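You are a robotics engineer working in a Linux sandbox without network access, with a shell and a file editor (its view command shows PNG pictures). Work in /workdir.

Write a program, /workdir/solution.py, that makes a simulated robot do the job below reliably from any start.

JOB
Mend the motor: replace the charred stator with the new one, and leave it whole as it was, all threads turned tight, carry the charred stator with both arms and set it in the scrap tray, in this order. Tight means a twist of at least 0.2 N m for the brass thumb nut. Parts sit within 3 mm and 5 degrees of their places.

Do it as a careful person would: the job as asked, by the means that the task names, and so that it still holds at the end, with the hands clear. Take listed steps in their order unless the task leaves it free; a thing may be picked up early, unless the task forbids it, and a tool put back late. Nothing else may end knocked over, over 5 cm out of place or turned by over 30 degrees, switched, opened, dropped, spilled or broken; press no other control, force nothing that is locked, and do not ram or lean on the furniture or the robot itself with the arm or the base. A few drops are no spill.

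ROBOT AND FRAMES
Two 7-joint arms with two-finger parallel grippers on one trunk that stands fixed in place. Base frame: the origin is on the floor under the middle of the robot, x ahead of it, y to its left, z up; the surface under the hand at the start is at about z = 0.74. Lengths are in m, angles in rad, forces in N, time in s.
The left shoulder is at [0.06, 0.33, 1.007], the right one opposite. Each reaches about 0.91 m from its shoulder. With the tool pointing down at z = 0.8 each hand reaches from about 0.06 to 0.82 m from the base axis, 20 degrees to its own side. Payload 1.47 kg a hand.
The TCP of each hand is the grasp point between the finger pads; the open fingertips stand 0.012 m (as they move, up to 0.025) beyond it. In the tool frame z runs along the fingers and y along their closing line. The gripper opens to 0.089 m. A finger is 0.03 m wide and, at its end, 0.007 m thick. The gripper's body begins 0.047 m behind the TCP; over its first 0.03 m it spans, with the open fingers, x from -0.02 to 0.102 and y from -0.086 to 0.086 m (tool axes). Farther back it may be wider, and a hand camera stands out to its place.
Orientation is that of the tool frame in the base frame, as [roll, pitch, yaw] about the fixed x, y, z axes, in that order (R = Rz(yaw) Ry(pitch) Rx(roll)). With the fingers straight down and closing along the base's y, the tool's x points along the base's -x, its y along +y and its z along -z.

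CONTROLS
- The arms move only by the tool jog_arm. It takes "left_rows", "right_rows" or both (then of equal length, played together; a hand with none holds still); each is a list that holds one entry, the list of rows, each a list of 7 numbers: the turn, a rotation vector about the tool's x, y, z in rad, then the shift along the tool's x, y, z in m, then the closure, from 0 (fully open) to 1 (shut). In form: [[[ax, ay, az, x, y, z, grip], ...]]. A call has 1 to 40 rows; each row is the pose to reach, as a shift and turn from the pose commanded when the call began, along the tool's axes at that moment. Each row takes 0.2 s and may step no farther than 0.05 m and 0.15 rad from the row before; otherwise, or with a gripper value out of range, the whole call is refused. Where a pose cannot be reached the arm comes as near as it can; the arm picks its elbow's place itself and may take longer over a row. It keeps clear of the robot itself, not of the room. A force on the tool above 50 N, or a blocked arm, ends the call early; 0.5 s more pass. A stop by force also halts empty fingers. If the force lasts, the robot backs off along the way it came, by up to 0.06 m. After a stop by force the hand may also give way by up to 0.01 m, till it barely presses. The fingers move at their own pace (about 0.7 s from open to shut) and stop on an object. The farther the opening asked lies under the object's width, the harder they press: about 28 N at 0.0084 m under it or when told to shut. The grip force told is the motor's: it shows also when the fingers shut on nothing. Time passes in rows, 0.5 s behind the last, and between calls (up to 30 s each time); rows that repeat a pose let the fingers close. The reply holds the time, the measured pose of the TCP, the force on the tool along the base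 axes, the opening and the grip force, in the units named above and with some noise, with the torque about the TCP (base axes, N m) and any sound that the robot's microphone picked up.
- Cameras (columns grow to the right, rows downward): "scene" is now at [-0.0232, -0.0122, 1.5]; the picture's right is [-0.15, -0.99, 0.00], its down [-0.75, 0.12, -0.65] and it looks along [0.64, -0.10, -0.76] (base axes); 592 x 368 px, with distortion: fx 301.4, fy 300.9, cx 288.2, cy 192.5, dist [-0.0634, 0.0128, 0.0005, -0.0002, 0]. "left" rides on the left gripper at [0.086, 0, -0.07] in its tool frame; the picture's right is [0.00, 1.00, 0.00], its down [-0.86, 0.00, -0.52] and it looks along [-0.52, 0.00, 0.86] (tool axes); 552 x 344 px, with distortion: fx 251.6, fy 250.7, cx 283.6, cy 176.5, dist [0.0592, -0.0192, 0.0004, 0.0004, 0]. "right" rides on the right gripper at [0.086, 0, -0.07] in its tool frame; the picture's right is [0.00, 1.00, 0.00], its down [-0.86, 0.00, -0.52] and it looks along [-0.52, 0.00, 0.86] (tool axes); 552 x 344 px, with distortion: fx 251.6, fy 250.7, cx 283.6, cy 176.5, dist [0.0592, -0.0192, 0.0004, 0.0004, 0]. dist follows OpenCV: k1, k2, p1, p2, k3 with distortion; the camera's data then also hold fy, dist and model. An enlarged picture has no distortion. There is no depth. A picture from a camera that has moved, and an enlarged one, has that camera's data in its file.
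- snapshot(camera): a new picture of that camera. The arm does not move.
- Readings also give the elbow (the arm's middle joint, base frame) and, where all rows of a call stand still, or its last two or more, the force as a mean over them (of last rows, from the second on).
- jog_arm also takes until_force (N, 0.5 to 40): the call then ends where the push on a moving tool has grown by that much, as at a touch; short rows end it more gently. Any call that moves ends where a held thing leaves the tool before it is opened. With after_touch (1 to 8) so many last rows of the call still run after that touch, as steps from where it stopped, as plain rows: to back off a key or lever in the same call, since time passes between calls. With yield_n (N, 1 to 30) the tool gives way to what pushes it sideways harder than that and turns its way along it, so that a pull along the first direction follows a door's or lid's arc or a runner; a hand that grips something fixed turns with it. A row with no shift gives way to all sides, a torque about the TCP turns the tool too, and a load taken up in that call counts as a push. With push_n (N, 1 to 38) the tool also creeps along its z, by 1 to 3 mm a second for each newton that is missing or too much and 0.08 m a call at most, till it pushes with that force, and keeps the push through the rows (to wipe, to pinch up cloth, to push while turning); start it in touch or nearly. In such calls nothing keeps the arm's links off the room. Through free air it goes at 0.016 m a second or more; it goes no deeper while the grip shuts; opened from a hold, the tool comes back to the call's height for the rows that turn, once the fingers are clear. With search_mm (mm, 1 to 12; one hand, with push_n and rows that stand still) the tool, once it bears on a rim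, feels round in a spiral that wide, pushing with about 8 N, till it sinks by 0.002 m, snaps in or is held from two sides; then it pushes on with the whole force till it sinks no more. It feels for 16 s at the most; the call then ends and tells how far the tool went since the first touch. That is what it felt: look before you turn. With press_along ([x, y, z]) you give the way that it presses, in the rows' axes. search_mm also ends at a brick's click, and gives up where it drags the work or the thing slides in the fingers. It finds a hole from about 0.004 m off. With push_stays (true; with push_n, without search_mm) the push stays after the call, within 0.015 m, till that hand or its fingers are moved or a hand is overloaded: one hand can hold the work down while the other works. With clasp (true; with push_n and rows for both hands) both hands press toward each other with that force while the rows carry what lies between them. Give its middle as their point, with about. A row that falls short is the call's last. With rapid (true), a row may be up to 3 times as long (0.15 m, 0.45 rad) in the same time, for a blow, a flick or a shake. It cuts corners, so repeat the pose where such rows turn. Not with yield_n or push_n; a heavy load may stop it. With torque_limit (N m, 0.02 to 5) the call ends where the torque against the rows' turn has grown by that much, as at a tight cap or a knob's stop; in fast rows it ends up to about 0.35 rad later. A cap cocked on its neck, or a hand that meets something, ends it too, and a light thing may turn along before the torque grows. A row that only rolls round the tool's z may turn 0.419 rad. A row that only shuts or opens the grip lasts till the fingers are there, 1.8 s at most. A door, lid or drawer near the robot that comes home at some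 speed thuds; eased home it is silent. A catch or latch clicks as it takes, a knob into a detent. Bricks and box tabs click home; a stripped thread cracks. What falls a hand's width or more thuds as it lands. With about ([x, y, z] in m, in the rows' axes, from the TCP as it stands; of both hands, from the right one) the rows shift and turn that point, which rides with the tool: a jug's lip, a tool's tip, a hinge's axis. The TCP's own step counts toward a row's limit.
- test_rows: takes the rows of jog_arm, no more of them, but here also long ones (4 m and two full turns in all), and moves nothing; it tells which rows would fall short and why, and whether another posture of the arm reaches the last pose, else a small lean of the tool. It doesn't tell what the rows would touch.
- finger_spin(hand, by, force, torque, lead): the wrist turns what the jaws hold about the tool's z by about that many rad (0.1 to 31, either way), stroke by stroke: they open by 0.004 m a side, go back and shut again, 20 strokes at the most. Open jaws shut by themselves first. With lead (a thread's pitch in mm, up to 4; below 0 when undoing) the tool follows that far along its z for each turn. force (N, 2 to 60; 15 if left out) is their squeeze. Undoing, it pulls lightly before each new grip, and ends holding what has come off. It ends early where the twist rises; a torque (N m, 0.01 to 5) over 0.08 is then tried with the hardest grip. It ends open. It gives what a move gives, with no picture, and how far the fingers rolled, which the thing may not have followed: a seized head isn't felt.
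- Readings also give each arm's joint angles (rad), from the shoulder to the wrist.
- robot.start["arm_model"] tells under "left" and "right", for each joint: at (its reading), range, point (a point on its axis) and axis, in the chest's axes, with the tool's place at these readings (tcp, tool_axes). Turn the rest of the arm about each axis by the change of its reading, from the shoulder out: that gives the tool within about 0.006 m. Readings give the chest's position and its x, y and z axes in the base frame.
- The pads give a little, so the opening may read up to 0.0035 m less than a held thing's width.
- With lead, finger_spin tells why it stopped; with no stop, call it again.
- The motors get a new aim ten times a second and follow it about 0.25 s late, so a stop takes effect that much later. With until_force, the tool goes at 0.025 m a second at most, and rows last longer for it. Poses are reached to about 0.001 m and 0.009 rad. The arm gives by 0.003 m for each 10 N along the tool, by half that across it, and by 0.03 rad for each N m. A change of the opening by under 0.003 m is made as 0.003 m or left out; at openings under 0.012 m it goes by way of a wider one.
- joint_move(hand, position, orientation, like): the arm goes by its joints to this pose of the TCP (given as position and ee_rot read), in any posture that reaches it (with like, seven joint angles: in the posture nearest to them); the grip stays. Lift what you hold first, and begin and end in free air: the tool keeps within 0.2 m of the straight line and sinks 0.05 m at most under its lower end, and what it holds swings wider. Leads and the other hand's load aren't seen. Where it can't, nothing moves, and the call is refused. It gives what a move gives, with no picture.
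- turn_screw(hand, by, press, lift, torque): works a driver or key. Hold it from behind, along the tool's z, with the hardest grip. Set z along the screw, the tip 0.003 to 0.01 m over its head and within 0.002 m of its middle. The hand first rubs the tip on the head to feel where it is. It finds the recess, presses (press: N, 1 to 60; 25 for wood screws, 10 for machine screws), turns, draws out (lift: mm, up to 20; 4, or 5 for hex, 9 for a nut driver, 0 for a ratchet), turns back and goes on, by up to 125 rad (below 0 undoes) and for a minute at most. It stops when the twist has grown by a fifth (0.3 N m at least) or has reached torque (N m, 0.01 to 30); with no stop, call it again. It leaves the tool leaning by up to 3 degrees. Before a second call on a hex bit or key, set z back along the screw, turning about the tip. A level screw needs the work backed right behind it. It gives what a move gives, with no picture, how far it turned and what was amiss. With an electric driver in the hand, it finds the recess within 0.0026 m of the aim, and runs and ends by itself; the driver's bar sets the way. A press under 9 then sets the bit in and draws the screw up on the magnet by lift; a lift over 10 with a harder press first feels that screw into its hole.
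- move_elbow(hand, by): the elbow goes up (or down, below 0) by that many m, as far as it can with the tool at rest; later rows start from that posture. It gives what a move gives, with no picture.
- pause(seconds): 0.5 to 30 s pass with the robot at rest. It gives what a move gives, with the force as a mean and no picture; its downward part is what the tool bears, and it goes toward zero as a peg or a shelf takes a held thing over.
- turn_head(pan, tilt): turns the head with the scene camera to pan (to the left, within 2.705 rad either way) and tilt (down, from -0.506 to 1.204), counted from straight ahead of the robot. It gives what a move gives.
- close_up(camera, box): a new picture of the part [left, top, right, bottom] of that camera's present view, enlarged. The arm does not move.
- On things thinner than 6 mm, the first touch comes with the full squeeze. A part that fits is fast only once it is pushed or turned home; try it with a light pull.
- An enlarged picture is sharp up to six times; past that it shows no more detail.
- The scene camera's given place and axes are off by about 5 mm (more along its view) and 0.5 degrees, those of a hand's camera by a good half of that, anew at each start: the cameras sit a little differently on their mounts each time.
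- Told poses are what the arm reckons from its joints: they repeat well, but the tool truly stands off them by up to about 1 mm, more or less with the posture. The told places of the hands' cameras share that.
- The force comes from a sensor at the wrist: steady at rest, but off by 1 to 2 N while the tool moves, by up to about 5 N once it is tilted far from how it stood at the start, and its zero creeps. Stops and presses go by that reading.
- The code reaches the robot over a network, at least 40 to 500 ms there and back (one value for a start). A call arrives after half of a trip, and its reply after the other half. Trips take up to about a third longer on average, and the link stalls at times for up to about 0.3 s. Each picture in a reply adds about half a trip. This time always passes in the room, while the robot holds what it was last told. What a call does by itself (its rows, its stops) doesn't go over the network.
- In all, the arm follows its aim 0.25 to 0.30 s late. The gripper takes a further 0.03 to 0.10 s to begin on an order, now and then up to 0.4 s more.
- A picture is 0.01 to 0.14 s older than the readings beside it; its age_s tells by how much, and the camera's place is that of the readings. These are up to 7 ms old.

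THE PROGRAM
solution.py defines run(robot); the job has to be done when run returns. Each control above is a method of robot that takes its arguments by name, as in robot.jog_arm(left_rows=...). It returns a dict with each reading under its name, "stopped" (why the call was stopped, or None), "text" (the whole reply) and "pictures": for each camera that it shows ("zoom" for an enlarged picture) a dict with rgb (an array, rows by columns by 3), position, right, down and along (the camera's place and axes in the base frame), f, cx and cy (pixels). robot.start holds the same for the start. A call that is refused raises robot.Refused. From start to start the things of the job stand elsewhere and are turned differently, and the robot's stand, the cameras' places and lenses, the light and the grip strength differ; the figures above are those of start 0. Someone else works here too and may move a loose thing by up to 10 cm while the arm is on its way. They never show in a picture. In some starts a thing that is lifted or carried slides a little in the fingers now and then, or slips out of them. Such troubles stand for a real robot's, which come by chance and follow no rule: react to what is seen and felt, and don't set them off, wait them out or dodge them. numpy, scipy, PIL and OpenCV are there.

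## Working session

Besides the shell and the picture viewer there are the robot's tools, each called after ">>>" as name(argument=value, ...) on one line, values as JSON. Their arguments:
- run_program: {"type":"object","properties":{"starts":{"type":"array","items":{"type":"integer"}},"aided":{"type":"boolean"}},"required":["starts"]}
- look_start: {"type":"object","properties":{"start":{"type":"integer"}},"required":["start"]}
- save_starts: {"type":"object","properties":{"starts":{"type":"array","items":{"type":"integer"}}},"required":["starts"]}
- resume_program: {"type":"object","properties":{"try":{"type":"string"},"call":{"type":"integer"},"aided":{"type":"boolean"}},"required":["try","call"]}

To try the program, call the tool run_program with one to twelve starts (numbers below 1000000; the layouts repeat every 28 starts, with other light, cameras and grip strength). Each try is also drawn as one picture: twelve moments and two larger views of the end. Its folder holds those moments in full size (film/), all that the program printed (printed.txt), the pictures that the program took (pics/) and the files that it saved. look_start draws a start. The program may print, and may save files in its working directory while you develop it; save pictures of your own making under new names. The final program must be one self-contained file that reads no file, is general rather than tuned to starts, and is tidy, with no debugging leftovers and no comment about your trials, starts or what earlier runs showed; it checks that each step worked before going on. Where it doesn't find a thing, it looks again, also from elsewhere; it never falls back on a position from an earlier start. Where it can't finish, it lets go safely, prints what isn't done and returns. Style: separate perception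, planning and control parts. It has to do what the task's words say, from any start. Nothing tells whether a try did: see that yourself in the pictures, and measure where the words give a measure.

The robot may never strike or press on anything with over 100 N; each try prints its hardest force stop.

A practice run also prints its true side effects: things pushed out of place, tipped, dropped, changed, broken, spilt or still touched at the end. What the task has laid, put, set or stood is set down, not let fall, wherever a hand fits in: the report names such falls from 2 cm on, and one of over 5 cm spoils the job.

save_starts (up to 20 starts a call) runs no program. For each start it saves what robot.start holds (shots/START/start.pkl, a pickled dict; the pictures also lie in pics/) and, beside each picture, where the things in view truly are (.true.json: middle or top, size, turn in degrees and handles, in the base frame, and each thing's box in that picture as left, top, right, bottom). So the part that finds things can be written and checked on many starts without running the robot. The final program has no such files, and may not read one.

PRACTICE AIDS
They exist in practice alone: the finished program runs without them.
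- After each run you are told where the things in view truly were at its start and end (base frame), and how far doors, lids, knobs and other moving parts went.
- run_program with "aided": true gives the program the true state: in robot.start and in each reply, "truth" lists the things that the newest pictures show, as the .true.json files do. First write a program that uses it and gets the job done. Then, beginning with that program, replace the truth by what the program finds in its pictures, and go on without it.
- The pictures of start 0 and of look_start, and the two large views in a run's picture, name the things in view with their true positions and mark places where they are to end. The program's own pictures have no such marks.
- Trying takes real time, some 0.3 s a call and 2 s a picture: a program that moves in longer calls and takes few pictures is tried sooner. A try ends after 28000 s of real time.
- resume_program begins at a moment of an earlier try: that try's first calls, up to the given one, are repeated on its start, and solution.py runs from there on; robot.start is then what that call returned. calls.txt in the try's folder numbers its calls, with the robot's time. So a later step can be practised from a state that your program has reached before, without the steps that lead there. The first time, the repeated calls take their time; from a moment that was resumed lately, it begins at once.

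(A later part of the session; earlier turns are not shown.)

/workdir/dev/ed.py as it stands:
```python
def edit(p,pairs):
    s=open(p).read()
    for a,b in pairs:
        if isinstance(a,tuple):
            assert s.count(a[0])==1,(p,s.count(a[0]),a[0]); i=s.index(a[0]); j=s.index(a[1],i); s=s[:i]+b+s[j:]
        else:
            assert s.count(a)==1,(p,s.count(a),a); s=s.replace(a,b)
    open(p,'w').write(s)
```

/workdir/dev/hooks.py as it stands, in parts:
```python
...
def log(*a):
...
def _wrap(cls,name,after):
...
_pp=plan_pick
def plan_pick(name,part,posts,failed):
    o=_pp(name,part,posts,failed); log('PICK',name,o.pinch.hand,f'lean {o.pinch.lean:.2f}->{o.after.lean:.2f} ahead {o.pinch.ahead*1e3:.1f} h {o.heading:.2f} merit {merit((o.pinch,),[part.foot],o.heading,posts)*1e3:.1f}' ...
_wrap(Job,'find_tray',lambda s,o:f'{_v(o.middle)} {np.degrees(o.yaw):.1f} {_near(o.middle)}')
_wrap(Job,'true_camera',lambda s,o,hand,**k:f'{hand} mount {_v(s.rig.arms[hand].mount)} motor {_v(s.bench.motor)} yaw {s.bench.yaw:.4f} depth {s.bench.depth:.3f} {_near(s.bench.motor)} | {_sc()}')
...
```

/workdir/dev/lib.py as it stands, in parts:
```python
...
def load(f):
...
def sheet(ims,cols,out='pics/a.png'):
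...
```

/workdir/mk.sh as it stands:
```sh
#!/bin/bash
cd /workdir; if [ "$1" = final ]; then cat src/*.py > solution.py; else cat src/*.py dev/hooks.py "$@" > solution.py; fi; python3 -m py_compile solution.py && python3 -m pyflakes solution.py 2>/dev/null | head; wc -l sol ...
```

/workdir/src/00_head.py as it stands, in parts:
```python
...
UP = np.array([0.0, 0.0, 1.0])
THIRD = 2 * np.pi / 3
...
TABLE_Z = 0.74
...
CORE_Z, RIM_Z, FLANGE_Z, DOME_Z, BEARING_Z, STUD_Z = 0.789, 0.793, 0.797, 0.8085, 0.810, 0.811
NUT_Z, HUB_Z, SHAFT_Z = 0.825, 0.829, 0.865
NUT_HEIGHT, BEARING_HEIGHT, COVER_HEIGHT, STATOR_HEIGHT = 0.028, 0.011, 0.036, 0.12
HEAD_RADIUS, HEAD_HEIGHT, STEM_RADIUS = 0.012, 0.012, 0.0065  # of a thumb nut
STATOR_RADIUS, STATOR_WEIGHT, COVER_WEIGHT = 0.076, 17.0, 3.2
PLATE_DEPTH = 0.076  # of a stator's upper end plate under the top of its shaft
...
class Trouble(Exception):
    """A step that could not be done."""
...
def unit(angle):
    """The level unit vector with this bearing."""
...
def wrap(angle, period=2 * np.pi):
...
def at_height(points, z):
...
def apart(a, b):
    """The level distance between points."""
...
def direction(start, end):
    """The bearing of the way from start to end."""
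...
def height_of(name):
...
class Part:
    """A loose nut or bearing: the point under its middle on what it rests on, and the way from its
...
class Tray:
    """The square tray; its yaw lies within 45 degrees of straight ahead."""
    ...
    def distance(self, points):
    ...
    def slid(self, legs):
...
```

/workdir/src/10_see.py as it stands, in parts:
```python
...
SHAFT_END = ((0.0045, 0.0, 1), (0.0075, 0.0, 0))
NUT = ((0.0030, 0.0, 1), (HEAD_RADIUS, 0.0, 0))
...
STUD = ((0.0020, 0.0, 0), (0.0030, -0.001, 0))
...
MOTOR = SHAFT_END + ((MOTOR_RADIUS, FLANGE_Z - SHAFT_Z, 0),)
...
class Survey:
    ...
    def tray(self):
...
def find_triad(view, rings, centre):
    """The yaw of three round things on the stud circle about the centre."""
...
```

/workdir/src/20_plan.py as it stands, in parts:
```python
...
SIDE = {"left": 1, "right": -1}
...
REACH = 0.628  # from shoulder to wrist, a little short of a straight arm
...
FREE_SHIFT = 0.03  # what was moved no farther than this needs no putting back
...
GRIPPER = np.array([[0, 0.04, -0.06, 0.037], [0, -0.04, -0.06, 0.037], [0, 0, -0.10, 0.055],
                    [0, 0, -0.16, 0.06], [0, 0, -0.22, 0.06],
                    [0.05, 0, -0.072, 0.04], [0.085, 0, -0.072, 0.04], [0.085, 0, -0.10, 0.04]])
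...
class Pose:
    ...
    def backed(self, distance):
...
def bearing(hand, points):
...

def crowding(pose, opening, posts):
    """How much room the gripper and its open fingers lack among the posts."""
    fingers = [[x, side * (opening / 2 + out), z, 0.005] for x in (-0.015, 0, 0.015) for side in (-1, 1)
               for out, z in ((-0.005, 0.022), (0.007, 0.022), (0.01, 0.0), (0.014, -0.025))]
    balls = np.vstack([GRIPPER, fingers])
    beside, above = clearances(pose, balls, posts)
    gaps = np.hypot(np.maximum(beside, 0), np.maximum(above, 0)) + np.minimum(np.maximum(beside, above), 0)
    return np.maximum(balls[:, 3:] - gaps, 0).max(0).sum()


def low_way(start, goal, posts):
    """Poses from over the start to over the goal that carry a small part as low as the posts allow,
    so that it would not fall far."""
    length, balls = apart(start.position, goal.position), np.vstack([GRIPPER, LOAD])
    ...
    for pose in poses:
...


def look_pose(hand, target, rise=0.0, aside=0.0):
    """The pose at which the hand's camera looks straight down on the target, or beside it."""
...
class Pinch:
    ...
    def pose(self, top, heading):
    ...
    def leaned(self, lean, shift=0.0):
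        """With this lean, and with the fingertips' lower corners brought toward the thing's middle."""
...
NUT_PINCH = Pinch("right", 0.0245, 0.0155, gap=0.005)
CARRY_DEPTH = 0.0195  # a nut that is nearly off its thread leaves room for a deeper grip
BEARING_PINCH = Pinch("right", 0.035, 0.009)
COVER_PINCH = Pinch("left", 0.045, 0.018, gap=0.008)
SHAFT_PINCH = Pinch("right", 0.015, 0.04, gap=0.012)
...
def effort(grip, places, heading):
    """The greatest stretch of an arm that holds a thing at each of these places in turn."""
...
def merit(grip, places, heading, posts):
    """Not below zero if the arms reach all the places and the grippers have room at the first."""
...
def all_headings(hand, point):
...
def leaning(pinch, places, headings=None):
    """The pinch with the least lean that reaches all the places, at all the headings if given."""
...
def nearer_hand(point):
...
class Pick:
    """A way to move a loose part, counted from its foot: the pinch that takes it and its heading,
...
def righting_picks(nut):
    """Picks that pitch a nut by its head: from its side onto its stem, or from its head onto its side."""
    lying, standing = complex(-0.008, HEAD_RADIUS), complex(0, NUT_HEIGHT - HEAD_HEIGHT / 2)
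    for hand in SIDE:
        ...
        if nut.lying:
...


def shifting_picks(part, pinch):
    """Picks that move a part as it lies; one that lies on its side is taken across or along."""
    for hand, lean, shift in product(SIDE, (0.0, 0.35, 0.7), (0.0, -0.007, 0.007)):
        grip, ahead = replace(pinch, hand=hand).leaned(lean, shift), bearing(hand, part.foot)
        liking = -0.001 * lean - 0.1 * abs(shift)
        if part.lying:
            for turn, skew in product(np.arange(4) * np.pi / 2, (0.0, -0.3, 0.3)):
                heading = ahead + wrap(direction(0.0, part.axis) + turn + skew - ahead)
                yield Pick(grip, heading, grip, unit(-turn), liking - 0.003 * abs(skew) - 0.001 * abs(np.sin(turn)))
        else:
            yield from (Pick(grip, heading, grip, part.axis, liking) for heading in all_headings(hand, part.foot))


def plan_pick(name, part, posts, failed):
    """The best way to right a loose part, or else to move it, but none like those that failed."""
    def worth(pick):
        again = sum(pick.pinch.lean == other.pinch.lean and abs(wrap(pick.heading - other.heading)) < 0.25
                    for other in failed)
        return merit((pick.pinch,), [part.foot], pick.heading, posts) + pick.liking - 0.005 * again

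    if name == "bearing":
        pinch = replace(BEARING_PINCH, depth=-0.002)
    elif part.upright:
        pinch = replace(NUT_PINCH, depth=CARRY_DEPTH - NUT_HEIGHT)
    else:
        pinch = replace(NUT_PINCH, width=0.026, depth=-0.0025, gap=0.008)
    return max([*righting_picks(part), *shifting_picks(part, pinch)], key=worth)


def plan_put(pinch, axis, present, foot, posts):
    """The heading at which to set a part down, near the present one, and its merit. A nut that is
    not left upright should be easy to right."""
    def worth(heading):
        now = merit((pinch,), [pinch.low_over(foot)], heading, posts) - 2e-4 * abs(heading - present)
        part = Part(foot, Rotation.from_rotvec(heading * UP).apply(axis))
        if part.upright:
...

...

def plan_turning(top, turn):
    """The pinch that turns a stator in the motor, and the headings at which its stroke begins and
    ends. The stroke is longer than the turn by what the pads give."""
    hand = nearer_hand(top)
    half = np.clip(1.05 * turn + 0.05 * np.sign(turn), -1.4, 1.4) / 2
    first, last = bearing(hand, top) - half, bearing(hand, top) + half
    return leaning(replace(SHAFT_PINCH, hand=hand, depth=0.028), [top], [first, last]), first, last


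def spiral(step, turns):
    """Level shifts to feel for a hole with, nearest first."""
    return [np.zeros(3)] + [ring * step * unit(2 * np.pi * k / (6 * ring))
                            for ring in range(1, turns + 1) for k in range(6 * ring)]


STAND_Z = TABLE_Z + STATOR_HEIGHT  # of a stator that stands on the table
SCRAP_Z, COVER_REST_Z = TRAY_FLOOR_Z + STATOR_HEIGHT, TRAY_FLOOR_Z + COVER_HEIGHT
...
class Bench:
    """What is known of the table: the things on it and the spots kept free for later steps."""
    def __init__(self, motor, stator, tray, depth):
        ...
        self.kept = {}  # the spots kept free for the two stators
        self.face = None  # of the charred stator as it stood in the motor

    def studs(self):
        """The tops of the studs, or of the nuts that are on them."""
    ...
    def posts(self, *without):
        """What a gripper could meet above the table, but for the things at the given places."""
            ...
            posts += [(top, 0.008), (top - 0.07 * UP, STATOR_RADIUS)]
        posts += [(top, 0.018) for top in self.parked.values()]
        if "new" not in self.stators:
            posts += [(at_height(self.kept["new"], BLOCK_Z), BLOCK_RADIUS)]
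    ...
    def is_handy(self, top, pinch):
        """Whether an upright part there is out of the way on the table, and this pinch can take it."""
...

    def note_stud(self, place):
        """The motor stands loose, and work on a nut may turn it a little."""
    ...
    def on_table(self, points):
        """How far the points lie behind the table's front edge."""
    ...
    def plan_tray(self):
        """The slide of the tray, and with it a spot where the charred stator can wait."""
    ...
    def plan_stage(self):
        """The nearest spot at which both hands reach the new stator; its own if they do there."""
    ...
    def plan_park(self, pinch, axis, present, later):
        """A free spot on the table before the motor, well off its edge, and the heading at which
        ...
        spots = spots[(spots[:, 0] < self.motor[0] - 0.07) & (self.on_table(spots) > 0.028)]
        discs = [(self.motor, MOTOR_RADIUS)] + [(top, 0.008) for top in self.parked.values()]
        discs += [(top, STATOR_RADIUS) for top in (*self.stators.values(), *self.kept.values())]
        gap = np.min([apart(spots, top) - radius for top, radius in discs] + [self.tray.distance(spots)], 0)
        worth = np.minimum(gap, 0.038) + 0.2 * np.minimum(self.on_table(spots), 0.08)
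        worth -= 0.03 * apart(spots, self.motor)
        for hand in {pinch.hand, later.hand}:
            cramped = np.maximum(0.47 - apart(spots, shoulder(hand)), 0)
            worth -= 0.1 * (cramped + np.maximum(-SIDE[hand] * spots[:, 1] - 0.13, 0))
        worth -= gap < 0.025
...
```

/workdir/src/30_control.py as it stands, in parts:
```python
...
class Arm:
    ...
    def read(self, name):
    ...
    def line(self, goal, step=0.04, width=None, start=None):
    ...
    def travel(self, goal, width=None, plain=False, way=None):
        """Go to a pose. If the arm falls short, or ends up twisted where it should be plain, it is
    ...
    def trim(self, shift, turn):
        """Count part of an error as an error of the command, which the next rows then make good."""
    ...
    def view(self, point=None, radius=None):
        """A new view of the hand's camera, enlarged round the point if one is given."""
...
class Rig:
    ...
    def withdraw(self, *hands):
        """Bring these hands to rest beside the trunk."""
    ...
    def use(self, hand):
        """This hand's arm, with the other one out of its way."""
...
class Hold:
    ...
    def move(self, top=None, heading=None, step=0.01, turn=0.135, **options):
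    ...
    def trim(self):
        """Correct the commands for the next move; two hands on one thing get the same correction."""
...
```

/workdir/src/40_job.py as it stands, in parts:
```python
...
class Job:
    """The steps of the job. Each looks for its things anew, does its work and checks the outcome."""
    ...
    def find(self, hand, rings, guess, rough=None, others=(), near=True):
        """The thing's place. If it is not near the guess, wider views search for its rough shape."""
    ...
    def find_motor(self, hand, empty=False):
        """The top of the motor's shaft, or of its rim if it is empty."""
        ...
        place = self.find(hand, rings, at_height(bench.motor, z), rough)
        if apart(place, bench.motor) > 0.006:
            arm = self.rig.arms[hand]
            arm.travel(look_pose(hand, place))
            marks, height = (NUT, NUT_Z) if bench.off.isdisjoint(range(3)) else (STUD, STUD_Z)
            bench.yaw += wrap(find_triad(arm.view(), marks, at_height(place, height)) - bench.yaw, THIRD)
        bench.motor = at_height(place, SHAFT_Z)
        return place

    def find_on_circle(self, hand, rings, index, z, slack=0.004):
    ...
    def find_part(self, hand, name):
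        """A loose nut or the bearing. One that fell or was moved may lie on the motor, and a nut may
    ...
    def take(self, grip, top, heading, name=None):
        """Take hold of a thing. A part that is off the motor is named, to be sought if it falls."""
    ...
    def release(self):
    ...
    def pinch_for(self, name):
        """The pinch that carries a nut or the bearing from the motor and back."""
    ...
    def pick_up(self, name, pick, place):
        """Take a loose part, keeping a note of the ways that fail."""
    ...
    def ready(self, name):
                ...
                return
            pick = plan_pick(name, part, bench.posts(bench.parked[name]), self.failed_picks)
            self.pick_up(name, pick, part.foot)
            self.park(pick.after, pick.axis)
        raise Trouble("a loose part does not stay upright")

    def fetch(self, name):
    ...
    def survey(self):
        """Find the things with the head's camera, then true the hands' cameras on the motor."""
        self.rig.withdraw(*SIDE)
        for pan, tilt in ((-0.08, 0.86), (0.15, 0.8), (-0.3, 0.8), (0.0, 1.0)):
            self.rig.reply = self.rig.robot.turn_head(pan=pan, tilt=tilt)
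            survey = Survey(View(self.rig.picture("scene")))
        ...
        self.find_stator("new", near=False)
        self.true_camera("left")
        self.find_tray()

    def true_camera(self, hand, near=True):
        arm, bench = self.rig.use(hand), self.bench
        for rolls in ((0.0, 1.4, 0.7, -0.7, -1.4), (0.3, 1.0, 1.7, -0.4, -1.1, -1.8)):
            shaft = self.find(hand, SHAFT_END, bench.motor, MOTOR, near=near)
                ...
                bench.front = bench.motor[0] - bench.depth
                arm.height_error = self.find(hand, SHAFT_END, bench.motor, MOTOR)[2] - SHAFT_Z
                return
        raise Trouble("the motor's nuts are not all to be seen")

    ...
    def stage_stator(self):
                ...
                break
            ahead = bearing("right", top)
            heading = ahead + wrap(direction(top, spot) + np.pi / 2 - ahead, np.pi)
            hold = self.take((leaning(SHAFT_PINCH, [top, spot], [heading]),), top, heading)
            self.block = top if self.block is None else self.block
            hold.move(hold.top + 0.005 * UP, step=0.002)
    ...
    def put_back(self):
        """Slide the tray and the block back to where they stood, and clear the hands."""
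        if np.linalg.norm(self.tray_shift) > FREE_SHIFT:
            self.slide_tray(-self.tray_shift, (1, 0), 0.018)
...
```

View /workdir/runs/036_start13/pics/736_zoom.png

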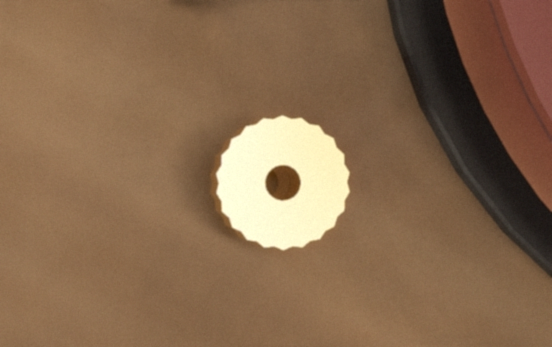

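```bash
cd /workdir && cat dev/t_pick.py | head -50; ls runs/036_start13/state*; nproc
```

```text
exec(open('dev/lib.py').read())
L=pickle.load(open('dev/layouts.pkl','rb')); ims=[]; rng=np.random.default_rng(1)
class J: pinch_for=Job.pinch_for
stats=[]
for s,l in L.items():
    t0=time.time()
    m=np.r_[l['m'][:2],SHAFT_Z]; n=np.r_[l['n'][:2],0.874]; tr=Tray(np.r_[l['t'][:2],TABLE_Z],wrap(np.radians(l['t'][2]),np.pi/2))
    b=Bench(m,n,tr,0.195); j=J(); j.bench=b
    legs,P=b.plan_tray(); b.tray=tr.slid(legs); b.kept['charred']=P
    S=b.plan_stage(); b.kept['new']=S
    for k in (0,1,2,'bearing'):
        if k=='bearing': b.off.add('cover')
        b.off.add(k); p=j.pinch_for(k); b.parked[k]=b.plan_park(p,UP,bearing(p.hand,m),p)[0]+height_of(k)*UP
    S2=b.plan_stage()
    b.stators={'charred':P}; b.off-={'cover','bearing'}
    hs=[b.is_handy(t,j.pinch_for(k)) for k,t in b.parked.items()]; park=dict(b.parked); del b.parked['bearing']
    res=[]
    for t in range(4):   # a fallen nut 2
        b.parked.pop(2,None)
        while True:
            f=at_height(park[2]+rng.uniform(-.09,.09,3),TABLE_Z)
            if b.on_table(f)>.012 and apart(f,m)>.098+.015 and apart(f,P)>.092 and all(apart(f,q)>.03 for q in b.parked.values()): break
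        part=Part(f,-UP if t==0 else unit(rng.uniform(0,6.28))); seq=''
        for it in range(4):
            pk=plan_pick(2,part,b.posts(),[]); mt=merit((pk.pinch,),[part.foot],pk.heading,b.posts())
            spot,h=b.plan_park(pk.after,pk.axis,pk.heading,j.pinch_for(2))
            mp=merit((pk.after,),[pk.after.low_over(spot)],h,b.posts())
            seq+=('A' if pk.pinch.lean>.9 else 'B' if pk.pinch.lean<0 else 'c')+(f'!{mt*1e3:.0f}' if mt<-.002 else '')+(f'?{mp*1e3:.0f}' if mp<-.002 else '')
            part=Part(spot,Rotation.from_rotvec(h*UP).apply(pk.axis))
            if part.upright: break
        res.append(seq)
    print(s,''.join('ny'[int(h)] for h in hs),'%.0f'%(1e3*apart(S,S2)),' '.join(res),'%.0fs'%(time.time()-t0))
    im=np.full((130,330,3),255,np.uint8); px=lambda p:(int(180-(p[1]-m[1])*330),int(55-(p[0]-m[0])*330))
    cv2.line(im,(0,px([m[0]-0.195,0])[1]),(330,px([m[0]-0.195,0])[1]),(0,0,0))
    for c,r,col in [(m,0.098,(0,0,150)),(n,0.076,(150,150,150)),(S2,0.076,(0,150,0)),(P,0.076,(0,0,0))]+[(v,0.0175 if k=='bearing' else 0.012,(0,150,200)) for k,v in park.items()]: cv2.circle(im,px(c),int(r*330),col)
    cv2.polylines(im,[np.array([px(b.tray.middle+np.array(q)@b.tray.axes*0.11) for q in ((1,1),(1,-1),(-1,-1),(-1,1))])],True,(200,0,0))
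    cv2.putText(im,str(s),(300,20),0,0.5,(0,0,0)); ims.append(im)
sheet(ims,4)
runs/036_start13/state_169.pkl
runs/036_start13/state_223.pkl
runs/036_start13/state_273.pkl
runs/036_start13/state_300.pkl
runs/036_start13/state_325.pkl
runs/036_start13/state_390.pkl
runs/036_start13/state_478.pkl
runs/036_start13/state_526.pkl
runs/036_start13/state_56.pkl
runs/036_start13/state_560.pkl
runs/036_start13/state_632.pkl
2
```

```bash
cd /workdir && python3 - <<'E'
exec(open('dev/ed.py').read())
edit('src/20_plan.py',[
(('def shifting_picks(part, pinch):','def plan_put('),'''def shifting_picks(part, pinch):
    """Picks that move a part as it lies; a nut on its side is best taken across its head or along."""
    stances = (0.0, 0.0), (0.0, -0.007), (0.0, 0.007), (0.35, 0.0), (0.35, 0.007), (0.7, 0.0), (0.7, 0.007)
    for hand, (lean, shift) in product(SIDE, stances):
        ahead, liking = bearing(hand, part.foot), -0.001 * lean - 0.1 * abs(shift)
        if part.lying:
            for turn, skew in product(np.arange(4) * np.pi / 2, (0.0, -0.3, 0.3, -0.6, 0.6)):
                grip = replace(pinch, hand=hand, width=pinch.width + 0.005 * abs(skew))
                grip = grip.leaned(lean, shift + HEAD_OFFSET * np.cos(turn) * np.cos(skew))
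                heading = ahead + wrap(direction(0.0, part.axis) + turn + skew - ahead)
                yield Pick(grip, heading, grip, unit(-turn), liking - 0.012 * skew ** 2 - 0.001 * abs(np.sin(turn)))
        else:
            grip = replace(pinch, hand=hand).leaned(lean, shift)
            yield from (Pick(grip, heading, grip, part.axis, liking) for heading in all_headings(hand, part.foot))


def plan_pick(name, part, posts, failed):
    """The best way to right a loose part, or else to move it, but none like those that failed; and
    its merit."""
    def worth(pick):
        again = sum(pick.pinch.lean == other.pinch.lean and abs(wrap(pick.heading - other.heading)) < 0.25
                    for other in failed)
        return merit((pick.pinch,), [part.foot], pick.heading, posts) + pick.liking - 0.005 * again

    if name == "bearing":
        pinch = replace(BEARING_PINCH, depth=-0.002)
    elif part.upright:
        pinch = replace(NUT_PINCH, depth=CARRY_DEPTH - NUT_HEIGHT)
    else:
        pinch = replace(NUT_PINCH, width=0.026, depth=-0.0025, gap=0.008)
    pick = max([*righting_picks(part), *shifting_picks(part, pinch)], key=worth)
    return pick, worth(pick)


'''),
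('''    lying, standing = complex(-0.008, HEAD_RADIUS), complex(0, NUT_HEIGHT - HEAD_HEIGHT / 2)''',
 '''    lying, standing = complex(-HEAD_OFFSET, HEAD_RADIUS), complex(0, NUT_HEIGHT - HEAD_HEIGHT / 2)'''),
('''        worth -= 0.03 * apart(spots, self.motor)
''','''        worth -= 0.03 * apart(spots, self.motor)
        for top in self.parked.values():
            worth -= 0.4 * np.maximum(0.07 - apart(spots, top), 0)
'''),
])
edit('src/00_head.py',[
('STATOR_RADIUS, STATOR_WEIGHT','HEAD_OFFSET = (NUT_HEIGHT - HEAD_HEIGHT) / 2  # from the nut\'s middle to its head\'s\nSTATOR_RADIUS, STATOR_WEIGHT'),
])
E
cat > dev/t_hem.py <<'E'
exec(open('dev/lib.py').read())
L=pickle.load(open('dev/layouts.pkl','rb')); rng=np.random.default_rng(2)
class J: pinch_for=Job.pinch_for
def fingers(pk,part,posts):
    global GRIPPER
    G=GRIPPER; GRIPPER=G*[1,1,1,1]-[0,0,0,.015]
    try: return merit((pk.pinch,),[part.foot],pk.heading,posts)
    finally: GRIPPER=G
rows=[]
for s,l in list(L.items())[int(sys.argv[1])::2]:
    t0=time.time()
    m=np.r_[l['m'][:2],SHAFT_Z]; n=np.r_[l['n'][:2],0.874]; tr=Tray(np.r_[l['t'][:2],TABLE_Z],wrap(np.radians(l['t'][2]),np.pi/2))
    b=Bench(m,n,tr,0.195); j=J(); j.bench=b
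    legs,P=b.plan_tray(); b.tray=tr.slid(legs); b.kept['charred']=P; b.kept['new']=b.plan_stage()
    for k in (0,1,2,'bearing'):
        if k=='bearing': b.off.add('cover')
        b.off.add(k); p=j.pinch_for(k); b.parked[k]=b.plan_park(p,UP,bearing(p.hand,m),p)[0]+height_of(k)*UP
    park=dict(b.parked); T=list(park.values()); near=min(apart(a,c) for i,a in enumerate(T) for c in T[:i]); far=max(apart(a,m) for a in T); edge=min(b.on_table(a) for a in T)
    hs=''.join('ny'[int(b.is_handy(t,j.pinch_for(k)))] for k,t in b.parked.items())
    b.stators={'charred':P}; b.off-={'cover','bearing'}; del b.parked['bearing']; del b.parked[0]; res=[]
    for t in range(4):
        while True:
            a=rng.uniform(0,6.28); ax=unit(rng.uniform(0,6.28))
            f=at_height([m+(.098+.015)*unit(a),m+(.098+.022)*unit(a),P+.091*unit(a),park[1]+.03*unit(a)][t],TABLE_Z)
            if b.on_table(f)>.012 and apart(f,m)>.112 and apart(f,P)>.09 and f[0]<m[0] and b.tray.distance(f)>.014 and all(apart(f,q)>.029 for q in b.parked.values()): break
        part=Part(f,ax); pk,w=plan_pick(0,part,b.posts(),[]); r=f'{w*1e3:.0f}/{fingers(pk,part,b.posts())*1e3:.0f}'
        if w<-.004:
            N=[q for q in b.parked.values() if apart(q,f)<.08]
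            if N: pk,w=plan_pick(0,part,b.posts(*N),[]); r+=f'>{w*1e3:.0f}/{fingers(pk,part,b.posts(*N))*1e3:.0f}'
        res.append(r)
    print(s,hs,f'near {near*1e3:.0f} far {far*1e3:.0f} edge {edge*1e3:.0f} |','  '.join(res),'%.0fs'%(time.time()-t0),flush=True)
E
(python3 dev/t_hem.py 0 > /tmp/a0 2>&1 & python3 dev/t_hem.py 1 > /tmp/a1 2>&1; wait); cat /tmp/a0 /tmp/a1
```

```text
0 yyyy near 56 far 201 edge 60 | 0/1  -12/-16>-2/-6  -6/0  -3/-0 1s
2 yyyy near 70 far 163 edge 60 | -18/-15>-1/1  -8/-5>-2/1  -6/-4>-4/1  -5/1>1/1 2s
4 yyyy near 70 far 183 edge 60 | -1/1  -2/0  -24/-22>-17/-11  -13/-10>1/1 2s
6 yyyy near 70 far 163 edge 60 | -2/1  -0/1  -3/-3  -5/0>3/-1 1s
8 yyyy near 72 far 334 edge 55 | -2/1  -1/1  -7/-2  -24/-23>-5/-4 1s
10 yyyy near 74 far 301 edge 65 | -10/-4>-5/1  -12/-11>-1/1  -2/1  -2/0 2s
12 yyyy near 61 far 150 edge 70 | -4/1  -24/-24>0/1  -12/-11  -14/-12>-1/1 2s
14 yyyy near 71 far 271 edge 60 | -2/0  -26/-23>-11/-6  -28/-32>-16/-20  -15/-10>0/1 2s
16 yyyy near 68 far 348 edge 60 | -8/-6  -15/-13>-1/0  -10/-4  -18/-16>-3/0 1s
18 yyyy near 53 far 202 edge 50 | -15/-13>-1/1  -21/-19>-4/1  -23/-15>-23/-15  -26/-24>-11/-8 2s
20 yyyy near 70 far 205 edge 50 | -14/-8>-8/-2  -3/-2  -24/-19  -2/0 1s
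22 yyyy near 70 far 137 edge 60 | -19/-13>-5/1  -2/1  -4/1>-4/1  0/1 2s
24 yyyy near 72 far 357 edge 65 | -8/-6  -1/1  -26/-18  0/1 1s
26 yyyy near 70 far 235 edge 60 | -2/0  2/-2  -1/1  -21/-20>-4/1 1s
1 yyyy near 61 far 150 edge 60 | 0/1  -2/-6  -6/0  -5/0>0/1 1s
3 yyyy near 87 far 312 edge 45 | -27/-21>-22/-16  -22/-16  -12/-11  -30/-29>-13/-10 2s
5 yyyy near 65 far 159 edge 85 | -2/1  -0/1  -12/-10>-2/1  -10/-5>1/1 1s
7 yyyy near 69 far 338 edge 50 | -20/-17>-2/1  -0/1  -27/-25  -2/1 1s
9 yyyy near 73 far 340 edge 45 | -4/1  -3/-0  -4/-0  -29/-27>-19/-14 1s
11 yyyy near 70 far 157 edge 40 | -1/1  -0/0  -18/-17  -8/-5>1/1 1s
13 yyyy near 70 far 163 edge 60 | -8/1  -2/0  -5/1  -1/1 1s
15 yyyy near 70 far 163 edge 60 | -15/-11>-2/1  -2/1  -10/-7>-1/1  -5/1>1/1 2s
17 yyyy near 73 far 309 edge 60 | -8/-6  -14/-13>-1/1  0/1  -6/-0>1/1 1s
19 yyyy near 57 far 172 edge 60 | -14/-11>-1/1  -17/-12>-4/1  -30/-25  -1/-5 1s
21 yyyy near 68 far 348 edge 60 | -22/-16>-9/-7  -5/1  -12/-10  2/-2 2s
23 yyyy near 70 far 163 edge 60 | -8/-6>-8/-6  -1/0  -8/-0>-8/-0  0/1 2s
25 yyyy near 69 far 163 edge 85 | -0/1  -0/1  0/1  -1/1 1s
27 yyyy near 70 far 163 edge 60 | -5/1  -0/1  -1/1  -7/-1>-0/1 2s
```

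```bash
cd /workdir && python3 - <<'E'
import glob,re,numpy as np
for d in sorted(glob.glob('runs/03[0-36]_start*')+glob.glob('runs/02[79]_start*')):
    try: L=open(d+'/log.txt').read().split('\n')
    except: continue
    m=[re.search(r'motor (\S+) (\S+)',l) for l in L if 'true_camera' in l]
    if not m: continue
    m=np.array([float(x) for x in m[0].groups()]); step=''; ev=[]
    for l in L:
        if '=====' in l: step=l.split('===== ')[1]
        if 'left the tool' in l and 'STOP' in l: ev.append(f'DROP({step[-12:]})')
        g=re.search(r'JUMP (.*?) (\S+) (\S+) (\d+) -> (\S+) (\S+) (\d+) tilt (\d+)',l)
        if g and (int(g[8])>8 or ('nut' in g[1] and int(g[7])<757)): ev.append(f'{g[1][-4:]}({int(g[5])-m[0]:.0f},{int(g[6])-m[1]:.0f},z{g[7]},t{g[8]})')
    if ev: print(d[5:],' '.join(ev[:7]))
E
```

```text
027_start0  nut(-141,-10,z754,t0)  nut(-116,-80,z754,t0)  nut(-116,-135,z754,t0)
027_start1  nut(-129,56,z754,t0)  nut(-171,25,z754,t0)  nut(-141,-16,z754,t0)
027_start10  nut(-114,114,z754,t0)  nut(-165,105,z754,t0)  nut(-130,64,z754,t0)  nut(-52,133,z754,t180)
027_start14  nut(-154,15,z754,t0)  nut(-166,-34,z754,t0)  nut(-124,-64,z754,t0)  nut(-85,-135,z754,t180)
027_start17  nut(-161,259,z754,t0)  nut(-162,18,z754,t0)  nut(-157,-33,z754,t0)
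027_start24  nut(-131,242,z754,t0)  nut(-162,7,z754,t0)  nut(-167,277,z754,t0)
027_start7  nut(-157,-1,z754,t0)  nut(-141,-50,z754,t0)  nut(-116,-95,z754,t0)
027_start9  nut(-160,224,z754,t0)  nut(-161,-16,z754,t0)  nut(-136,-62,z754,t0)
029_start10  nut(-99,109,z751,t70)  nut(-241,181,z984,t71)  nut(-256,192,z999,t76)  nut(-177,-151,z975,t14)  nut(-254,177,z1001,t90)  nut(-130,108,z797,t180)  nut(-129,108,z762,t180)
030_start10  nut(-55,92,z753,t93) DROP(ke off nut 2)  nut(-164,102,z786,t30)  nut(-165,104,z755,t30)  nut(-160,112,z751,t70)
030_start2  nut(-108,98,z755,t13)  nut(-80,153,z752,t90)  nut(-204,143,z1001,t107) DROP(ighten nut 3)  nut(-328,373,z11,t71)
030_start8  nut(-105,-38,z754,t180) DROP(ke off nut 3)
032_start4  nut(-66,-180,z754,t180)  nut(-151,-70,z794,t100)  nut(-151,-70,z772,t100)  nut(-151,-70,z755,t100)  nut(-148,-64,z751,t70)  nut(-82,-112,z787,t10)  nut(-82,-112,z764,t10)
033_start10 DROP(it the cover)
033_start13 ator(-131,250,z800,t14) ator(-129,243,z800,t15) ator(-117,237,z800,t15)
033_start2  nut(12,121,z752,t90)
033_start52  nut(-184,-90,z751,t71)  nut(-114,-307,z789,t71)  nut(-114,-307,z766,t71)  nut(-114,-307,z751,t71)  nut(-128,-36,z754,t0)
036_start13  nut(-139,-23,z755,t7)  nut(-150,20,z751,t70)  nut(-116,48,z751,t71) DROP(ighten nut 1)  nut(-112,56,z752,t84)
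036_start20  nut(-106,-93,z754,t179)  nut(-74,-163,z797,t100)  nut(-74,-163,z774,t100)  nut(-74,-163,z757,t100)
036_start6 DROP(ke off nut 3)
```

```bash
cd /workdir && python3 - <<'E'
exec(open('dev/ed.py').read())
edit('src/20_plan.py',[
('''    """How much room the gripper and its open fingers lack among the posts."""''',
 '''    """How much room the gripper and its open fingers lack among the posts; a likely touch counts more."""'''),
('''    return np.maximum(balls[:, 3:] - gaps, 0).max(0).sum()
''','''    lack = balls[:, 3:] - gaps
    touch = lack - np.minimum(0.8 * balls[:, 3:], 0.012)
    return (np.maximum(lack, 0) + 3 * np.maximum(touch, 0)).max(0).sum()
'''),
('''            worth -= 0.4 * np.maximum(0.07 - apart(spots, top), 0)''','''            worth -= 0.15 * np.maximum(0.065 - apart(spots, top), 0)'''),
('''        posts += [(top, 0.018) for top in self.parked.values()]
        if "new"''','''        posts += [(top, 0.018 if name == "bearing" else 0.015) for name, top in self.parked.items()]
        if "new"'''),
])
E
cat > dev/t_hem.py <<'E'
exec(open('dev/lib.py').read())
L=pickle.load(open('dev/layouts.pkl','rb')); rng=np.random.default_rng(int(sys.argv[1])+5)
class J: pinch_for=Job.pinch_for
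_src=open('src/20_plan.py').read(); _c=_src[_src.index('def crowding'):_src.index('def low_way')]
exec(_c.replace('def crowding','def touching').replace('(np.maximum(lack, 0) + 3 * np.maximum(touch, 0)).max(0).sum()','touch.max()'))
def hard(pk,part,posts): return max(max(touching(pk.pinch.pose(part.foot,pk.heading).backed(k),pk.pinch.opening,posts) for k in (0,.03,.06)), effort((pk.pinch,),[part.foot],pk.heading)-REACH-.012)
ims=[]; tot=[0,0,0]; W=[]
for s,l in list(L.items())[int(sys.argv[1])::2]:
    m=np.r_[l['m'][:2],SHAFT_Z]; n=np.r_[l['n'][:2],0.874]; tr=Tray(np.r_[l['t'][:2],TABLE_Z],wrap(np.radians(l['t'][2]),np.pi/2))
    b=Bench(m,n,tr,0.195); j=J(); j.bench=b
    legs,P=b.plan_tray(); b.tray=tr.slid(legs); b.kept['charred']=P; b.kept['new']=b.plan_stage()
    for k in (0,1,2,'bearing'):
        if k=='bearing': b.off.add('cover')
        b.off.add(k); p=j.pinch_for(k); b.parked[k]=b.plan_park(p,UP,bearing(p.hand,m),p)[0]+height_of(k)*UP
    park=dict(b.parked); b.stators={'charred':P}; b.off-={'cover','bearing'}; del b.parked['bearing']
    im=np.full((150,330,3),255,np.uint8); px=lambda p:(int(170-(p[1]-m[1])*400),int(50-(p[0]-m[0])*400))
    cv2.line(im,(0,px([m[0]-0.195,0])[1]),(330,px([m[0]-0.195,0])[1]),(0,0,0))
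    for c,r,col in [(m,0.098,(0,0,150)),(b.kept['new'],0.045,(0,150,0)),(P,0.076,(0,0,0))]+[(v,0.0175 if k=='bearing' else 0.012,(0,150,200)) for k,v in park.items()]: cv2.circle(im,px(c),int(r*400),col)
    cv2.polylines(im,[np.array([px(b.tray.middle+np.array(q)@b.tray.axes*0.11) for q in ((1,1),(1,-1),(-1,-1),(-1,1))])],True,(200,0,0))
    for k in (0,1,2):
        del b.parked[k]
        for t in range(14):
            while True:
                f=at_height(park[k]+rng.uniform(.04,.11)*unit(rng.uniform(0,6.28)),TABLE_Z)
                if b.on_table(f)>.008 and apart(f,m)>.111 and apart(f,P)>.089 and apart(f,b.kept['new'])>.058 and b.tray.distance(f)>.013 and all(apart(f,q)>.027 for q in b.parked.values()): break
            part=Part(f,-UP if t%3==0 else unit(rng.uniform(0,6.28))); pk,w=plan_pick(k,part,b.posts(),[]); h=hard(pk,part,b.posts()); c=0; W.append((w,h))
            if h>.001:
                N=[q for q in b.parked.values() if apart(q,f)<.08]; pk,w=plan_pick(k,part,b.posts(*N),[]); c=1+(hard(pk,part,b.posts(*N))>.001)
            tot[c]+=1; cv2.circle(im,px(f),[1,3,3][c],[(150,150,150),(255,0,0),(0,0,255)][c],-1)
        b.off.discard(k)
    cv2.putText(im,str(s),(300,20),0,0.5,(0,0,0)); ims.append(im)
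W=np.array(W); print(tot,'worth of clear picks 1%',np.percentile(W[W[:,1]<0,0],[0,1,3]),'touching best',np.sort(W[W[:,1]>.001,0])[-3:]); sheet(ims,2,f'pics/h{sys.argv[1]}.png')
E
time (python3 dev/t_hem.py 0 > /tmp/a0 2>&1 & python3 dev/t_hem.py 1 > /tmp/a1 2>&1; wait); cat /tmp/a0 /tmp/a1; python3 -c "
import cv2,numpy as np
cv2.imwrite('pics/a.png',np.hstack([cv2.imread('pics/h0.png'),cv2.imread('pics/h1.png')]))"
```

```text
[578, 3, 7] worth of clear picks 1% [-0.0088 -0.0052 -0.0029] touching best [-0.0139 -0.0105 -0.0095]
[581, 3, 4] worth of clear picks 1% [-0.0108 -0.0052 -0.0029] touching best [-0.0268 -0.0192 -0.0122]
real	2m42.635s
user	5m22.484s
sys	0m0.208s
```

View /workdir/pics/a.png

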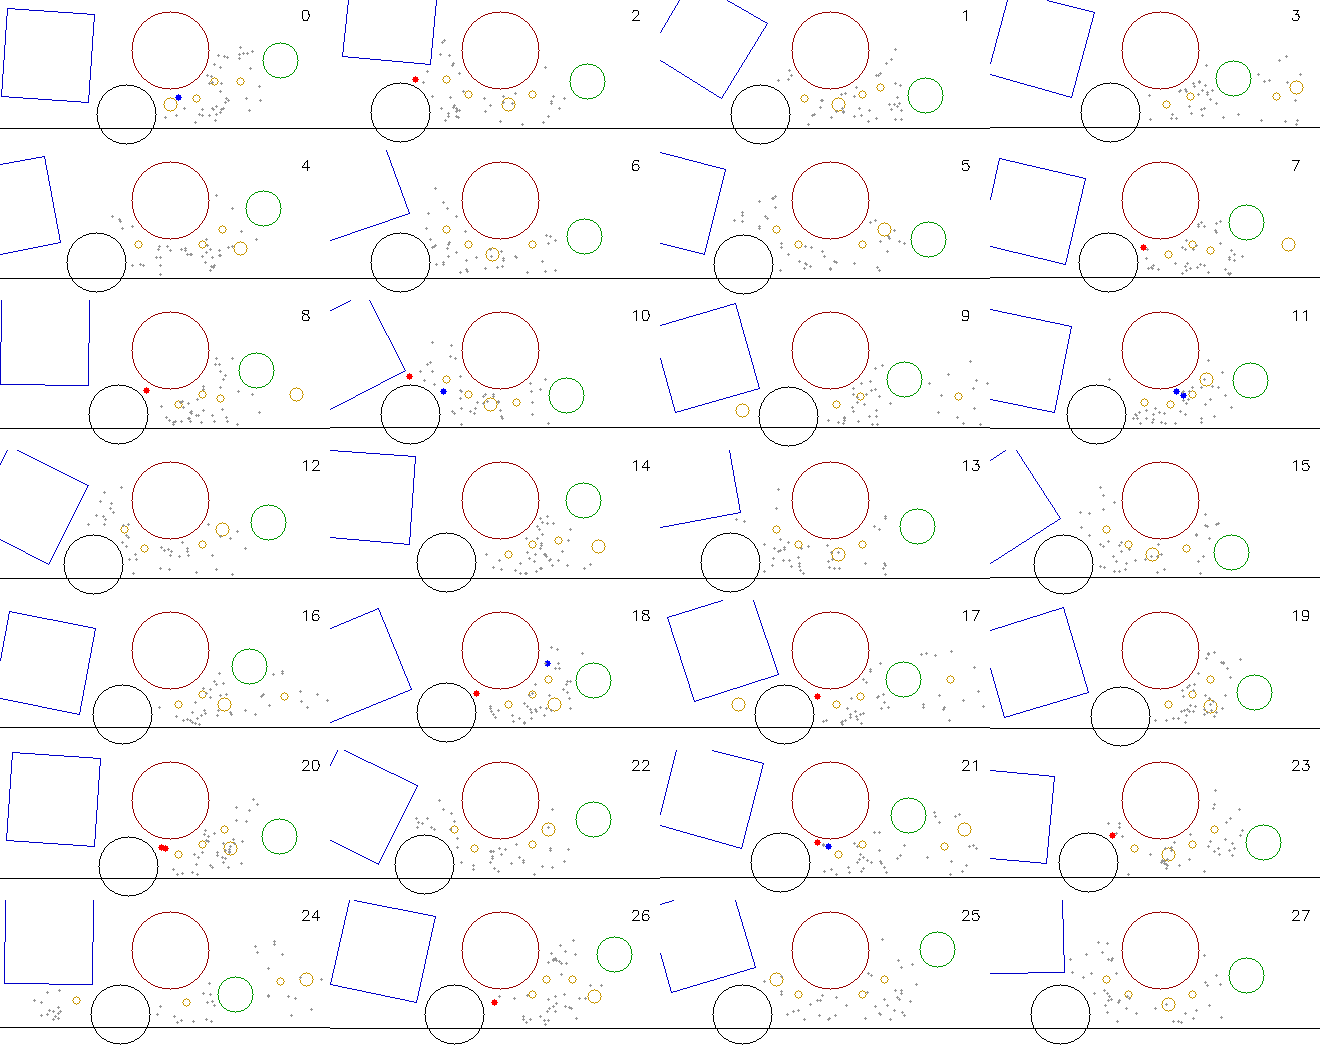

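```bash
cd /workdir && python3 - <<'E'
exec(open('dev/ed.py').read())
edit('src/20_plan.py',[
('''        for top in self.parked.values():
            worth -= 0.15 * np.maximum(0.065 - apart(spots, top), 0)
''',''),
('''[(top, 0.008) for top in self.parked.values()]
        discs += [(top, STATOR_RADIUS) for top in (*''','''[(top, 0.018) for top in self.parked.values()]
        discs += [(top, STATOR_RADIUS) for top in (*'''),
(('def plan_turning(top, turn):','def spiral('),'''def plan_turning(top, turn):
    """The pinch that turns a stator in the motor, and the headings at which its stroke begins and ends."""
    hand, half = nearer_hand(top), np.clip(turn, -1.4, 1.4) / 2
    first, last = bearing(hand, top) - half, bearing(hand, top) + half
    return leaning(replace(SHAFT_PINCH, hand=hand, depth=0.028), [top], [first, last]), first, last


def plan_drawing(pinch, start, goal, most=np.pi / 2):
    """The pinch and heading that draw a heavy thing to the goal: with a pad behind it, as far as
    that turns the hand by no more than most from the arm's bearing."""
    ahead = bearing(pinch.hand, start)
    heading = ahead + np.clip(wrap(direction(start, goal) + np.pi / 2 - ahead, np.pi), -most, most)
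    return leaning(pinch, [start, goal], [heading]), heading


'''),
('''    def note_stud(self, place):''','''    def in_the_way(self, name, part):
        """The loose parts that keep the fingers from this one."""
        top = self.parked[name]
        _, worth = plan_pick(name, part, self.posts(top))
        return [other for other, place in self.parked.items() if other != name and worth < -0.009
                and apart(place, top) < 0.08 and plan_pick(name, part, self.posts(top, place))[1] > worth + 0.004]

    def note_stud(self, place):'''),
('def plan_pick(name, part, posts, failed):','def plan_pick(name, part, posts, failed=()):'),
('''        self.face = None  # of the charred stator as it stood in the motor
''','''        self.face = None  # of the charred stator as it stood in the motor
        self.home = None  # the motor's place and yaw before the work
'''),
])
edit('src/40_job.py',[
('''            pick = plan_pick(name, part, bench.posts(bench.parked[name]), self.failed_picks)
            self.pick_up(name, pick, part.foot)
            self.park(pick.after, pick.axis)
        raise Trouble("a loose part does not stay upright")
''','''            others = bench.in_the_way(name, part)
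            self.move_part({name: part, **{other: self.find_part(pinch.hand, other) for other in others}})
        raise Trouble("a loose part does not stay upright")

    def move_part(self, parts):
        """Right, or move to a free spot, whichever of these loose parts is easiest to take."""
        plans = {name: plan_pick(name, part, self.bench.posts(part.foot), self.failed_picks)
                 for name, part in parts.items()}
        name = max(plans, key=lambda name: plans[name][1])
        pick, _ = plans[name]
        self.pick_up(name, pick, parts[name].foot)
        self.park(pick.after, pick.axis)
'''),
('''            ahead = bearing("right", top)
            heading = ahead + wrap(direction(top, spot) + np.pi / 2 - ahead, np.pi)
            hold = self.take((leaning(SHAFT_PINCH, [top, spot], [heading]),), top, heading)
''','''            pinch, heading = plan_drawing(SHAFT_PINCH, top, spot)
            hold = self.take((pinch,), top, heading)
'''),
('''        if apart(place, bench.motor) > 0.006:
            arm = self.rig.arms[hand]
            arm.travel(look_pose(hand, place))
            marks, height = (NUT, NUT_Z) if bench.off.isdisjoint(range(3)) else (STUD, STUD_Z)
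            bench.yaw += wrap(find_triad(arm.view(), marks, at_height(place, height)) - bench.yaw, THIRD)
        bench.motor = at_height(place, SHAFT_Z)
        return place
''','''        moved, bench.motor = apart(place, bench.motor) > 0.006, at_height(place, SHAFT_Z)
        if moved:
            self.find_yaw(hand)
        return place

    def find_yaw(self, hand):
        """The motor's yaw, by its nuts if they are all on, else by its studs."""
        arm, bench = self.rig.use(hand), self.bench
        arm.travel(look_pose(hand, bench.motor))
        marks, z = (NUT, NUT_Z) if bench.off.isdisjoint(range(3)) else (STUD, STUD_Z)
        bench.yaw += wrap(find_triad(arm.view(), marks, at_height(bench.motor, z)) - bench.yaw, THIRD)
        return bench.yaw
'''),
('''                arm.height_error = self.find(hand, SHAFT_END, bench.motor, MOTOR)[2] - SHAFT_Z
                return
''','''                shaft = self.find(hand, SHAFT_END, bench.motor, MOTOR)
                arm.height_error += shaft[2] - SHAFT_Z
                return shaft
'''),
('''        self.true_camera("left")
''','''        self.bench.home = self.true_camera("left"), self.bench.yaw
'''),
('''    def true_camera(self, hand, near=True):
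''','''    def true_camera(self, hand, near=True):
        """Learn how this hand's camera sits on its mount; gives the top of the motor's shaft."""
'''),
('''        """Slide the tray and the block back to where they stood, and clear the hands."""
''','''        """Slide the tray, the block and the motor back to where they stood, and clear the hands."""
'''),
('''        self.rig.withdraw(*SIDE)

    def slide_block(''','''        self.slide_motor(*self.bench.home)
        self.rig.withdraw(*SIDE)

    def slide_motor(self, home, yaw):
        """The work on the nuts shifts the loose motor a little; one hand draws it back by its hub."""
        for _ in range(3):
            hub, goal = at_height(self.find_motor("left"), HUB_Z), at_height(home, HUB_Z)
            turn = yaw - self.find_yaw("left")
            if (apart(hub, goal) < 0.002 and abs(turn) < 0.05) or apart(hub, goal) > FREE_SHIFT:
                return
            pinch, heading = plan_drawing(replace(COVER_PINCH, hand=nearer_hand(hub)), hub, goal, 0.9)
            hold = self.take((pinch,), hub, heading)
            hold.move(goal, heading + turn, step=0.001, turn=0.02)
            for _ in range(3):
                hold.trim()
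                hold.move()
            self.release()

    def slide_block('''),
])
edit('dev/hooks.py',[('''def plan_pick(name,part,posts,failed):
    o=_pp(name,part,posts,failed); log(''','''def plan_pick(name,part,posts,failed=None):
    if failed is None: return _pp(name,part,posts)
    O=_pp(name,part,posts,failed); o=O[0]; log('''),(""":.1f}'); return o
_wrap(Job,'find_tray'""",""":.1f}'); return O
_wrap(Job,'find_tray'""")])
E
grep -n "def posts" -A22 src/20_plan.py | tail -4; grep -n "def true_camera" -A22 src/40_job.py; cat dev/g3.py | head -30
```

```text
427-                         if all(apart(top, place) > 0.01 for place in without)])
428-
429-    def ground(self, point):
430-        """The height of what a small part at this point rests on."""
366:    def true_camera(self, hand, near=True):
367-        """Learn how this hand's camera sits on its mount; gives the top of the motor's shaft."""
368-        arm, bench = self.rig.use(hand), self.bench
369-        for rolls in ((0.0, 1.4, 0.7, -0.7, -1.4), (0.3, 1.0, 1.7, -0.4, -1.1, -1.8)):
370-            shaft = self.find(hand, SHAFT_END, bench.motor, MOTOR, near=near)
371-            arm.travel(look_pose(hand, shaft))
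372-            yaw = find_triad(arm.view(), NUT, at_height(shaft, NUT_Z))
373-            pictures = []
374-            for roll in rolls:
375-                arm.travel(calibration_pose(hand, shaft, roll))
376-                pictures.append(self.rig.picture(hand))
377-            fit = fit_mount(pictures, at_height(shaft, SHAFT_Z), yaw)
378-            if fit is not None:
379-                arm.mount, bench.motor, bench.yaw = fit
380-                bench.front = bench.motor[0] - bench.depth
381-                shaft = self.find(hand, SHAFT_END, bench.motor, MOTOR)
382-                arm.height_error += shaft[2] - SHAFT_Z
383-                return shaft
384-        raise Trouble("the motor's nuts are not all to be seen")
385-
386-    def make_room(self):
387-        """Bring the tray in reach of both hands, and keep spots free for the two stators."""
388-        legs, self.bench.kept["charred"] = self.bench.plan_tray()
# topple a parked nut (dev only), then let stand_nut right it; also drag the block
def ONLY(job,S):
    def topple():
        b=job.bench; pinch=plan_strokes(triad(b.motor,b.yaw,NUT_Z)[1])[0]; rng=np.random.default_rng(int(b.motor[0]*1e6))
        for k in range(3):
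            top=b.parked[1]; arm=job.rig.use(pinch.hand)
            if k==1:   # set it on its head by way of a hand-over in reverse
                h=job.take_parked(1,pinch); t=-SIDE[pinch.hand]*np.pi/2; face=np.array([.45,0,1.])
                h.carry(face,t,(replace(pinch,lean=np.pi/2,depth=.015),))
                o=Hold(job.rig,(replace(STEM_PINCH,hand=other_hand(pinch.hand),lean=np.pi/2,depth=.015),),face+.004*unit(t),-t); o.take(); job.release(); job.hold=o; job.rig.withdraw(pinch.hand)
                job.park(replace(STEM_PINCH,hand=o.hand),NUT_HEIGHT,pinch)
                b.parked[1]=b.parked[1]+.05*unit(rng.uniform(0,6.28))
            else:
                a=rng.uniform(-1.9,1.9); h=bearing(pinch.hand,top)+wrap(a-bearing(pinch.hand,top),np.pi)
                s=Pose(at_height(top-.035*unit(a),.763+.025),h); arm.travel(s,0.0); job.rig.play({arm:arm.line(s.shifted(.022*unit(a)),.004)})
            log('TOPPLED',k); job.attempt(lambda:job.stand_nut(1,pinch)); log('RIGHTED',_v(b.parked[1]),_near(b.parked[1]))
    return [S[0],S[1],S[3],('topple',topple)]
_fl=find_lying_nut
def find_lying_nut(*a):
    o=_fl(*a); log('lying',None if o is None else f'{_v(o.middle)} {np.degrees(direction(0*UP,o.axis)):.0f} {_near(o.middle)}'); return o
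```

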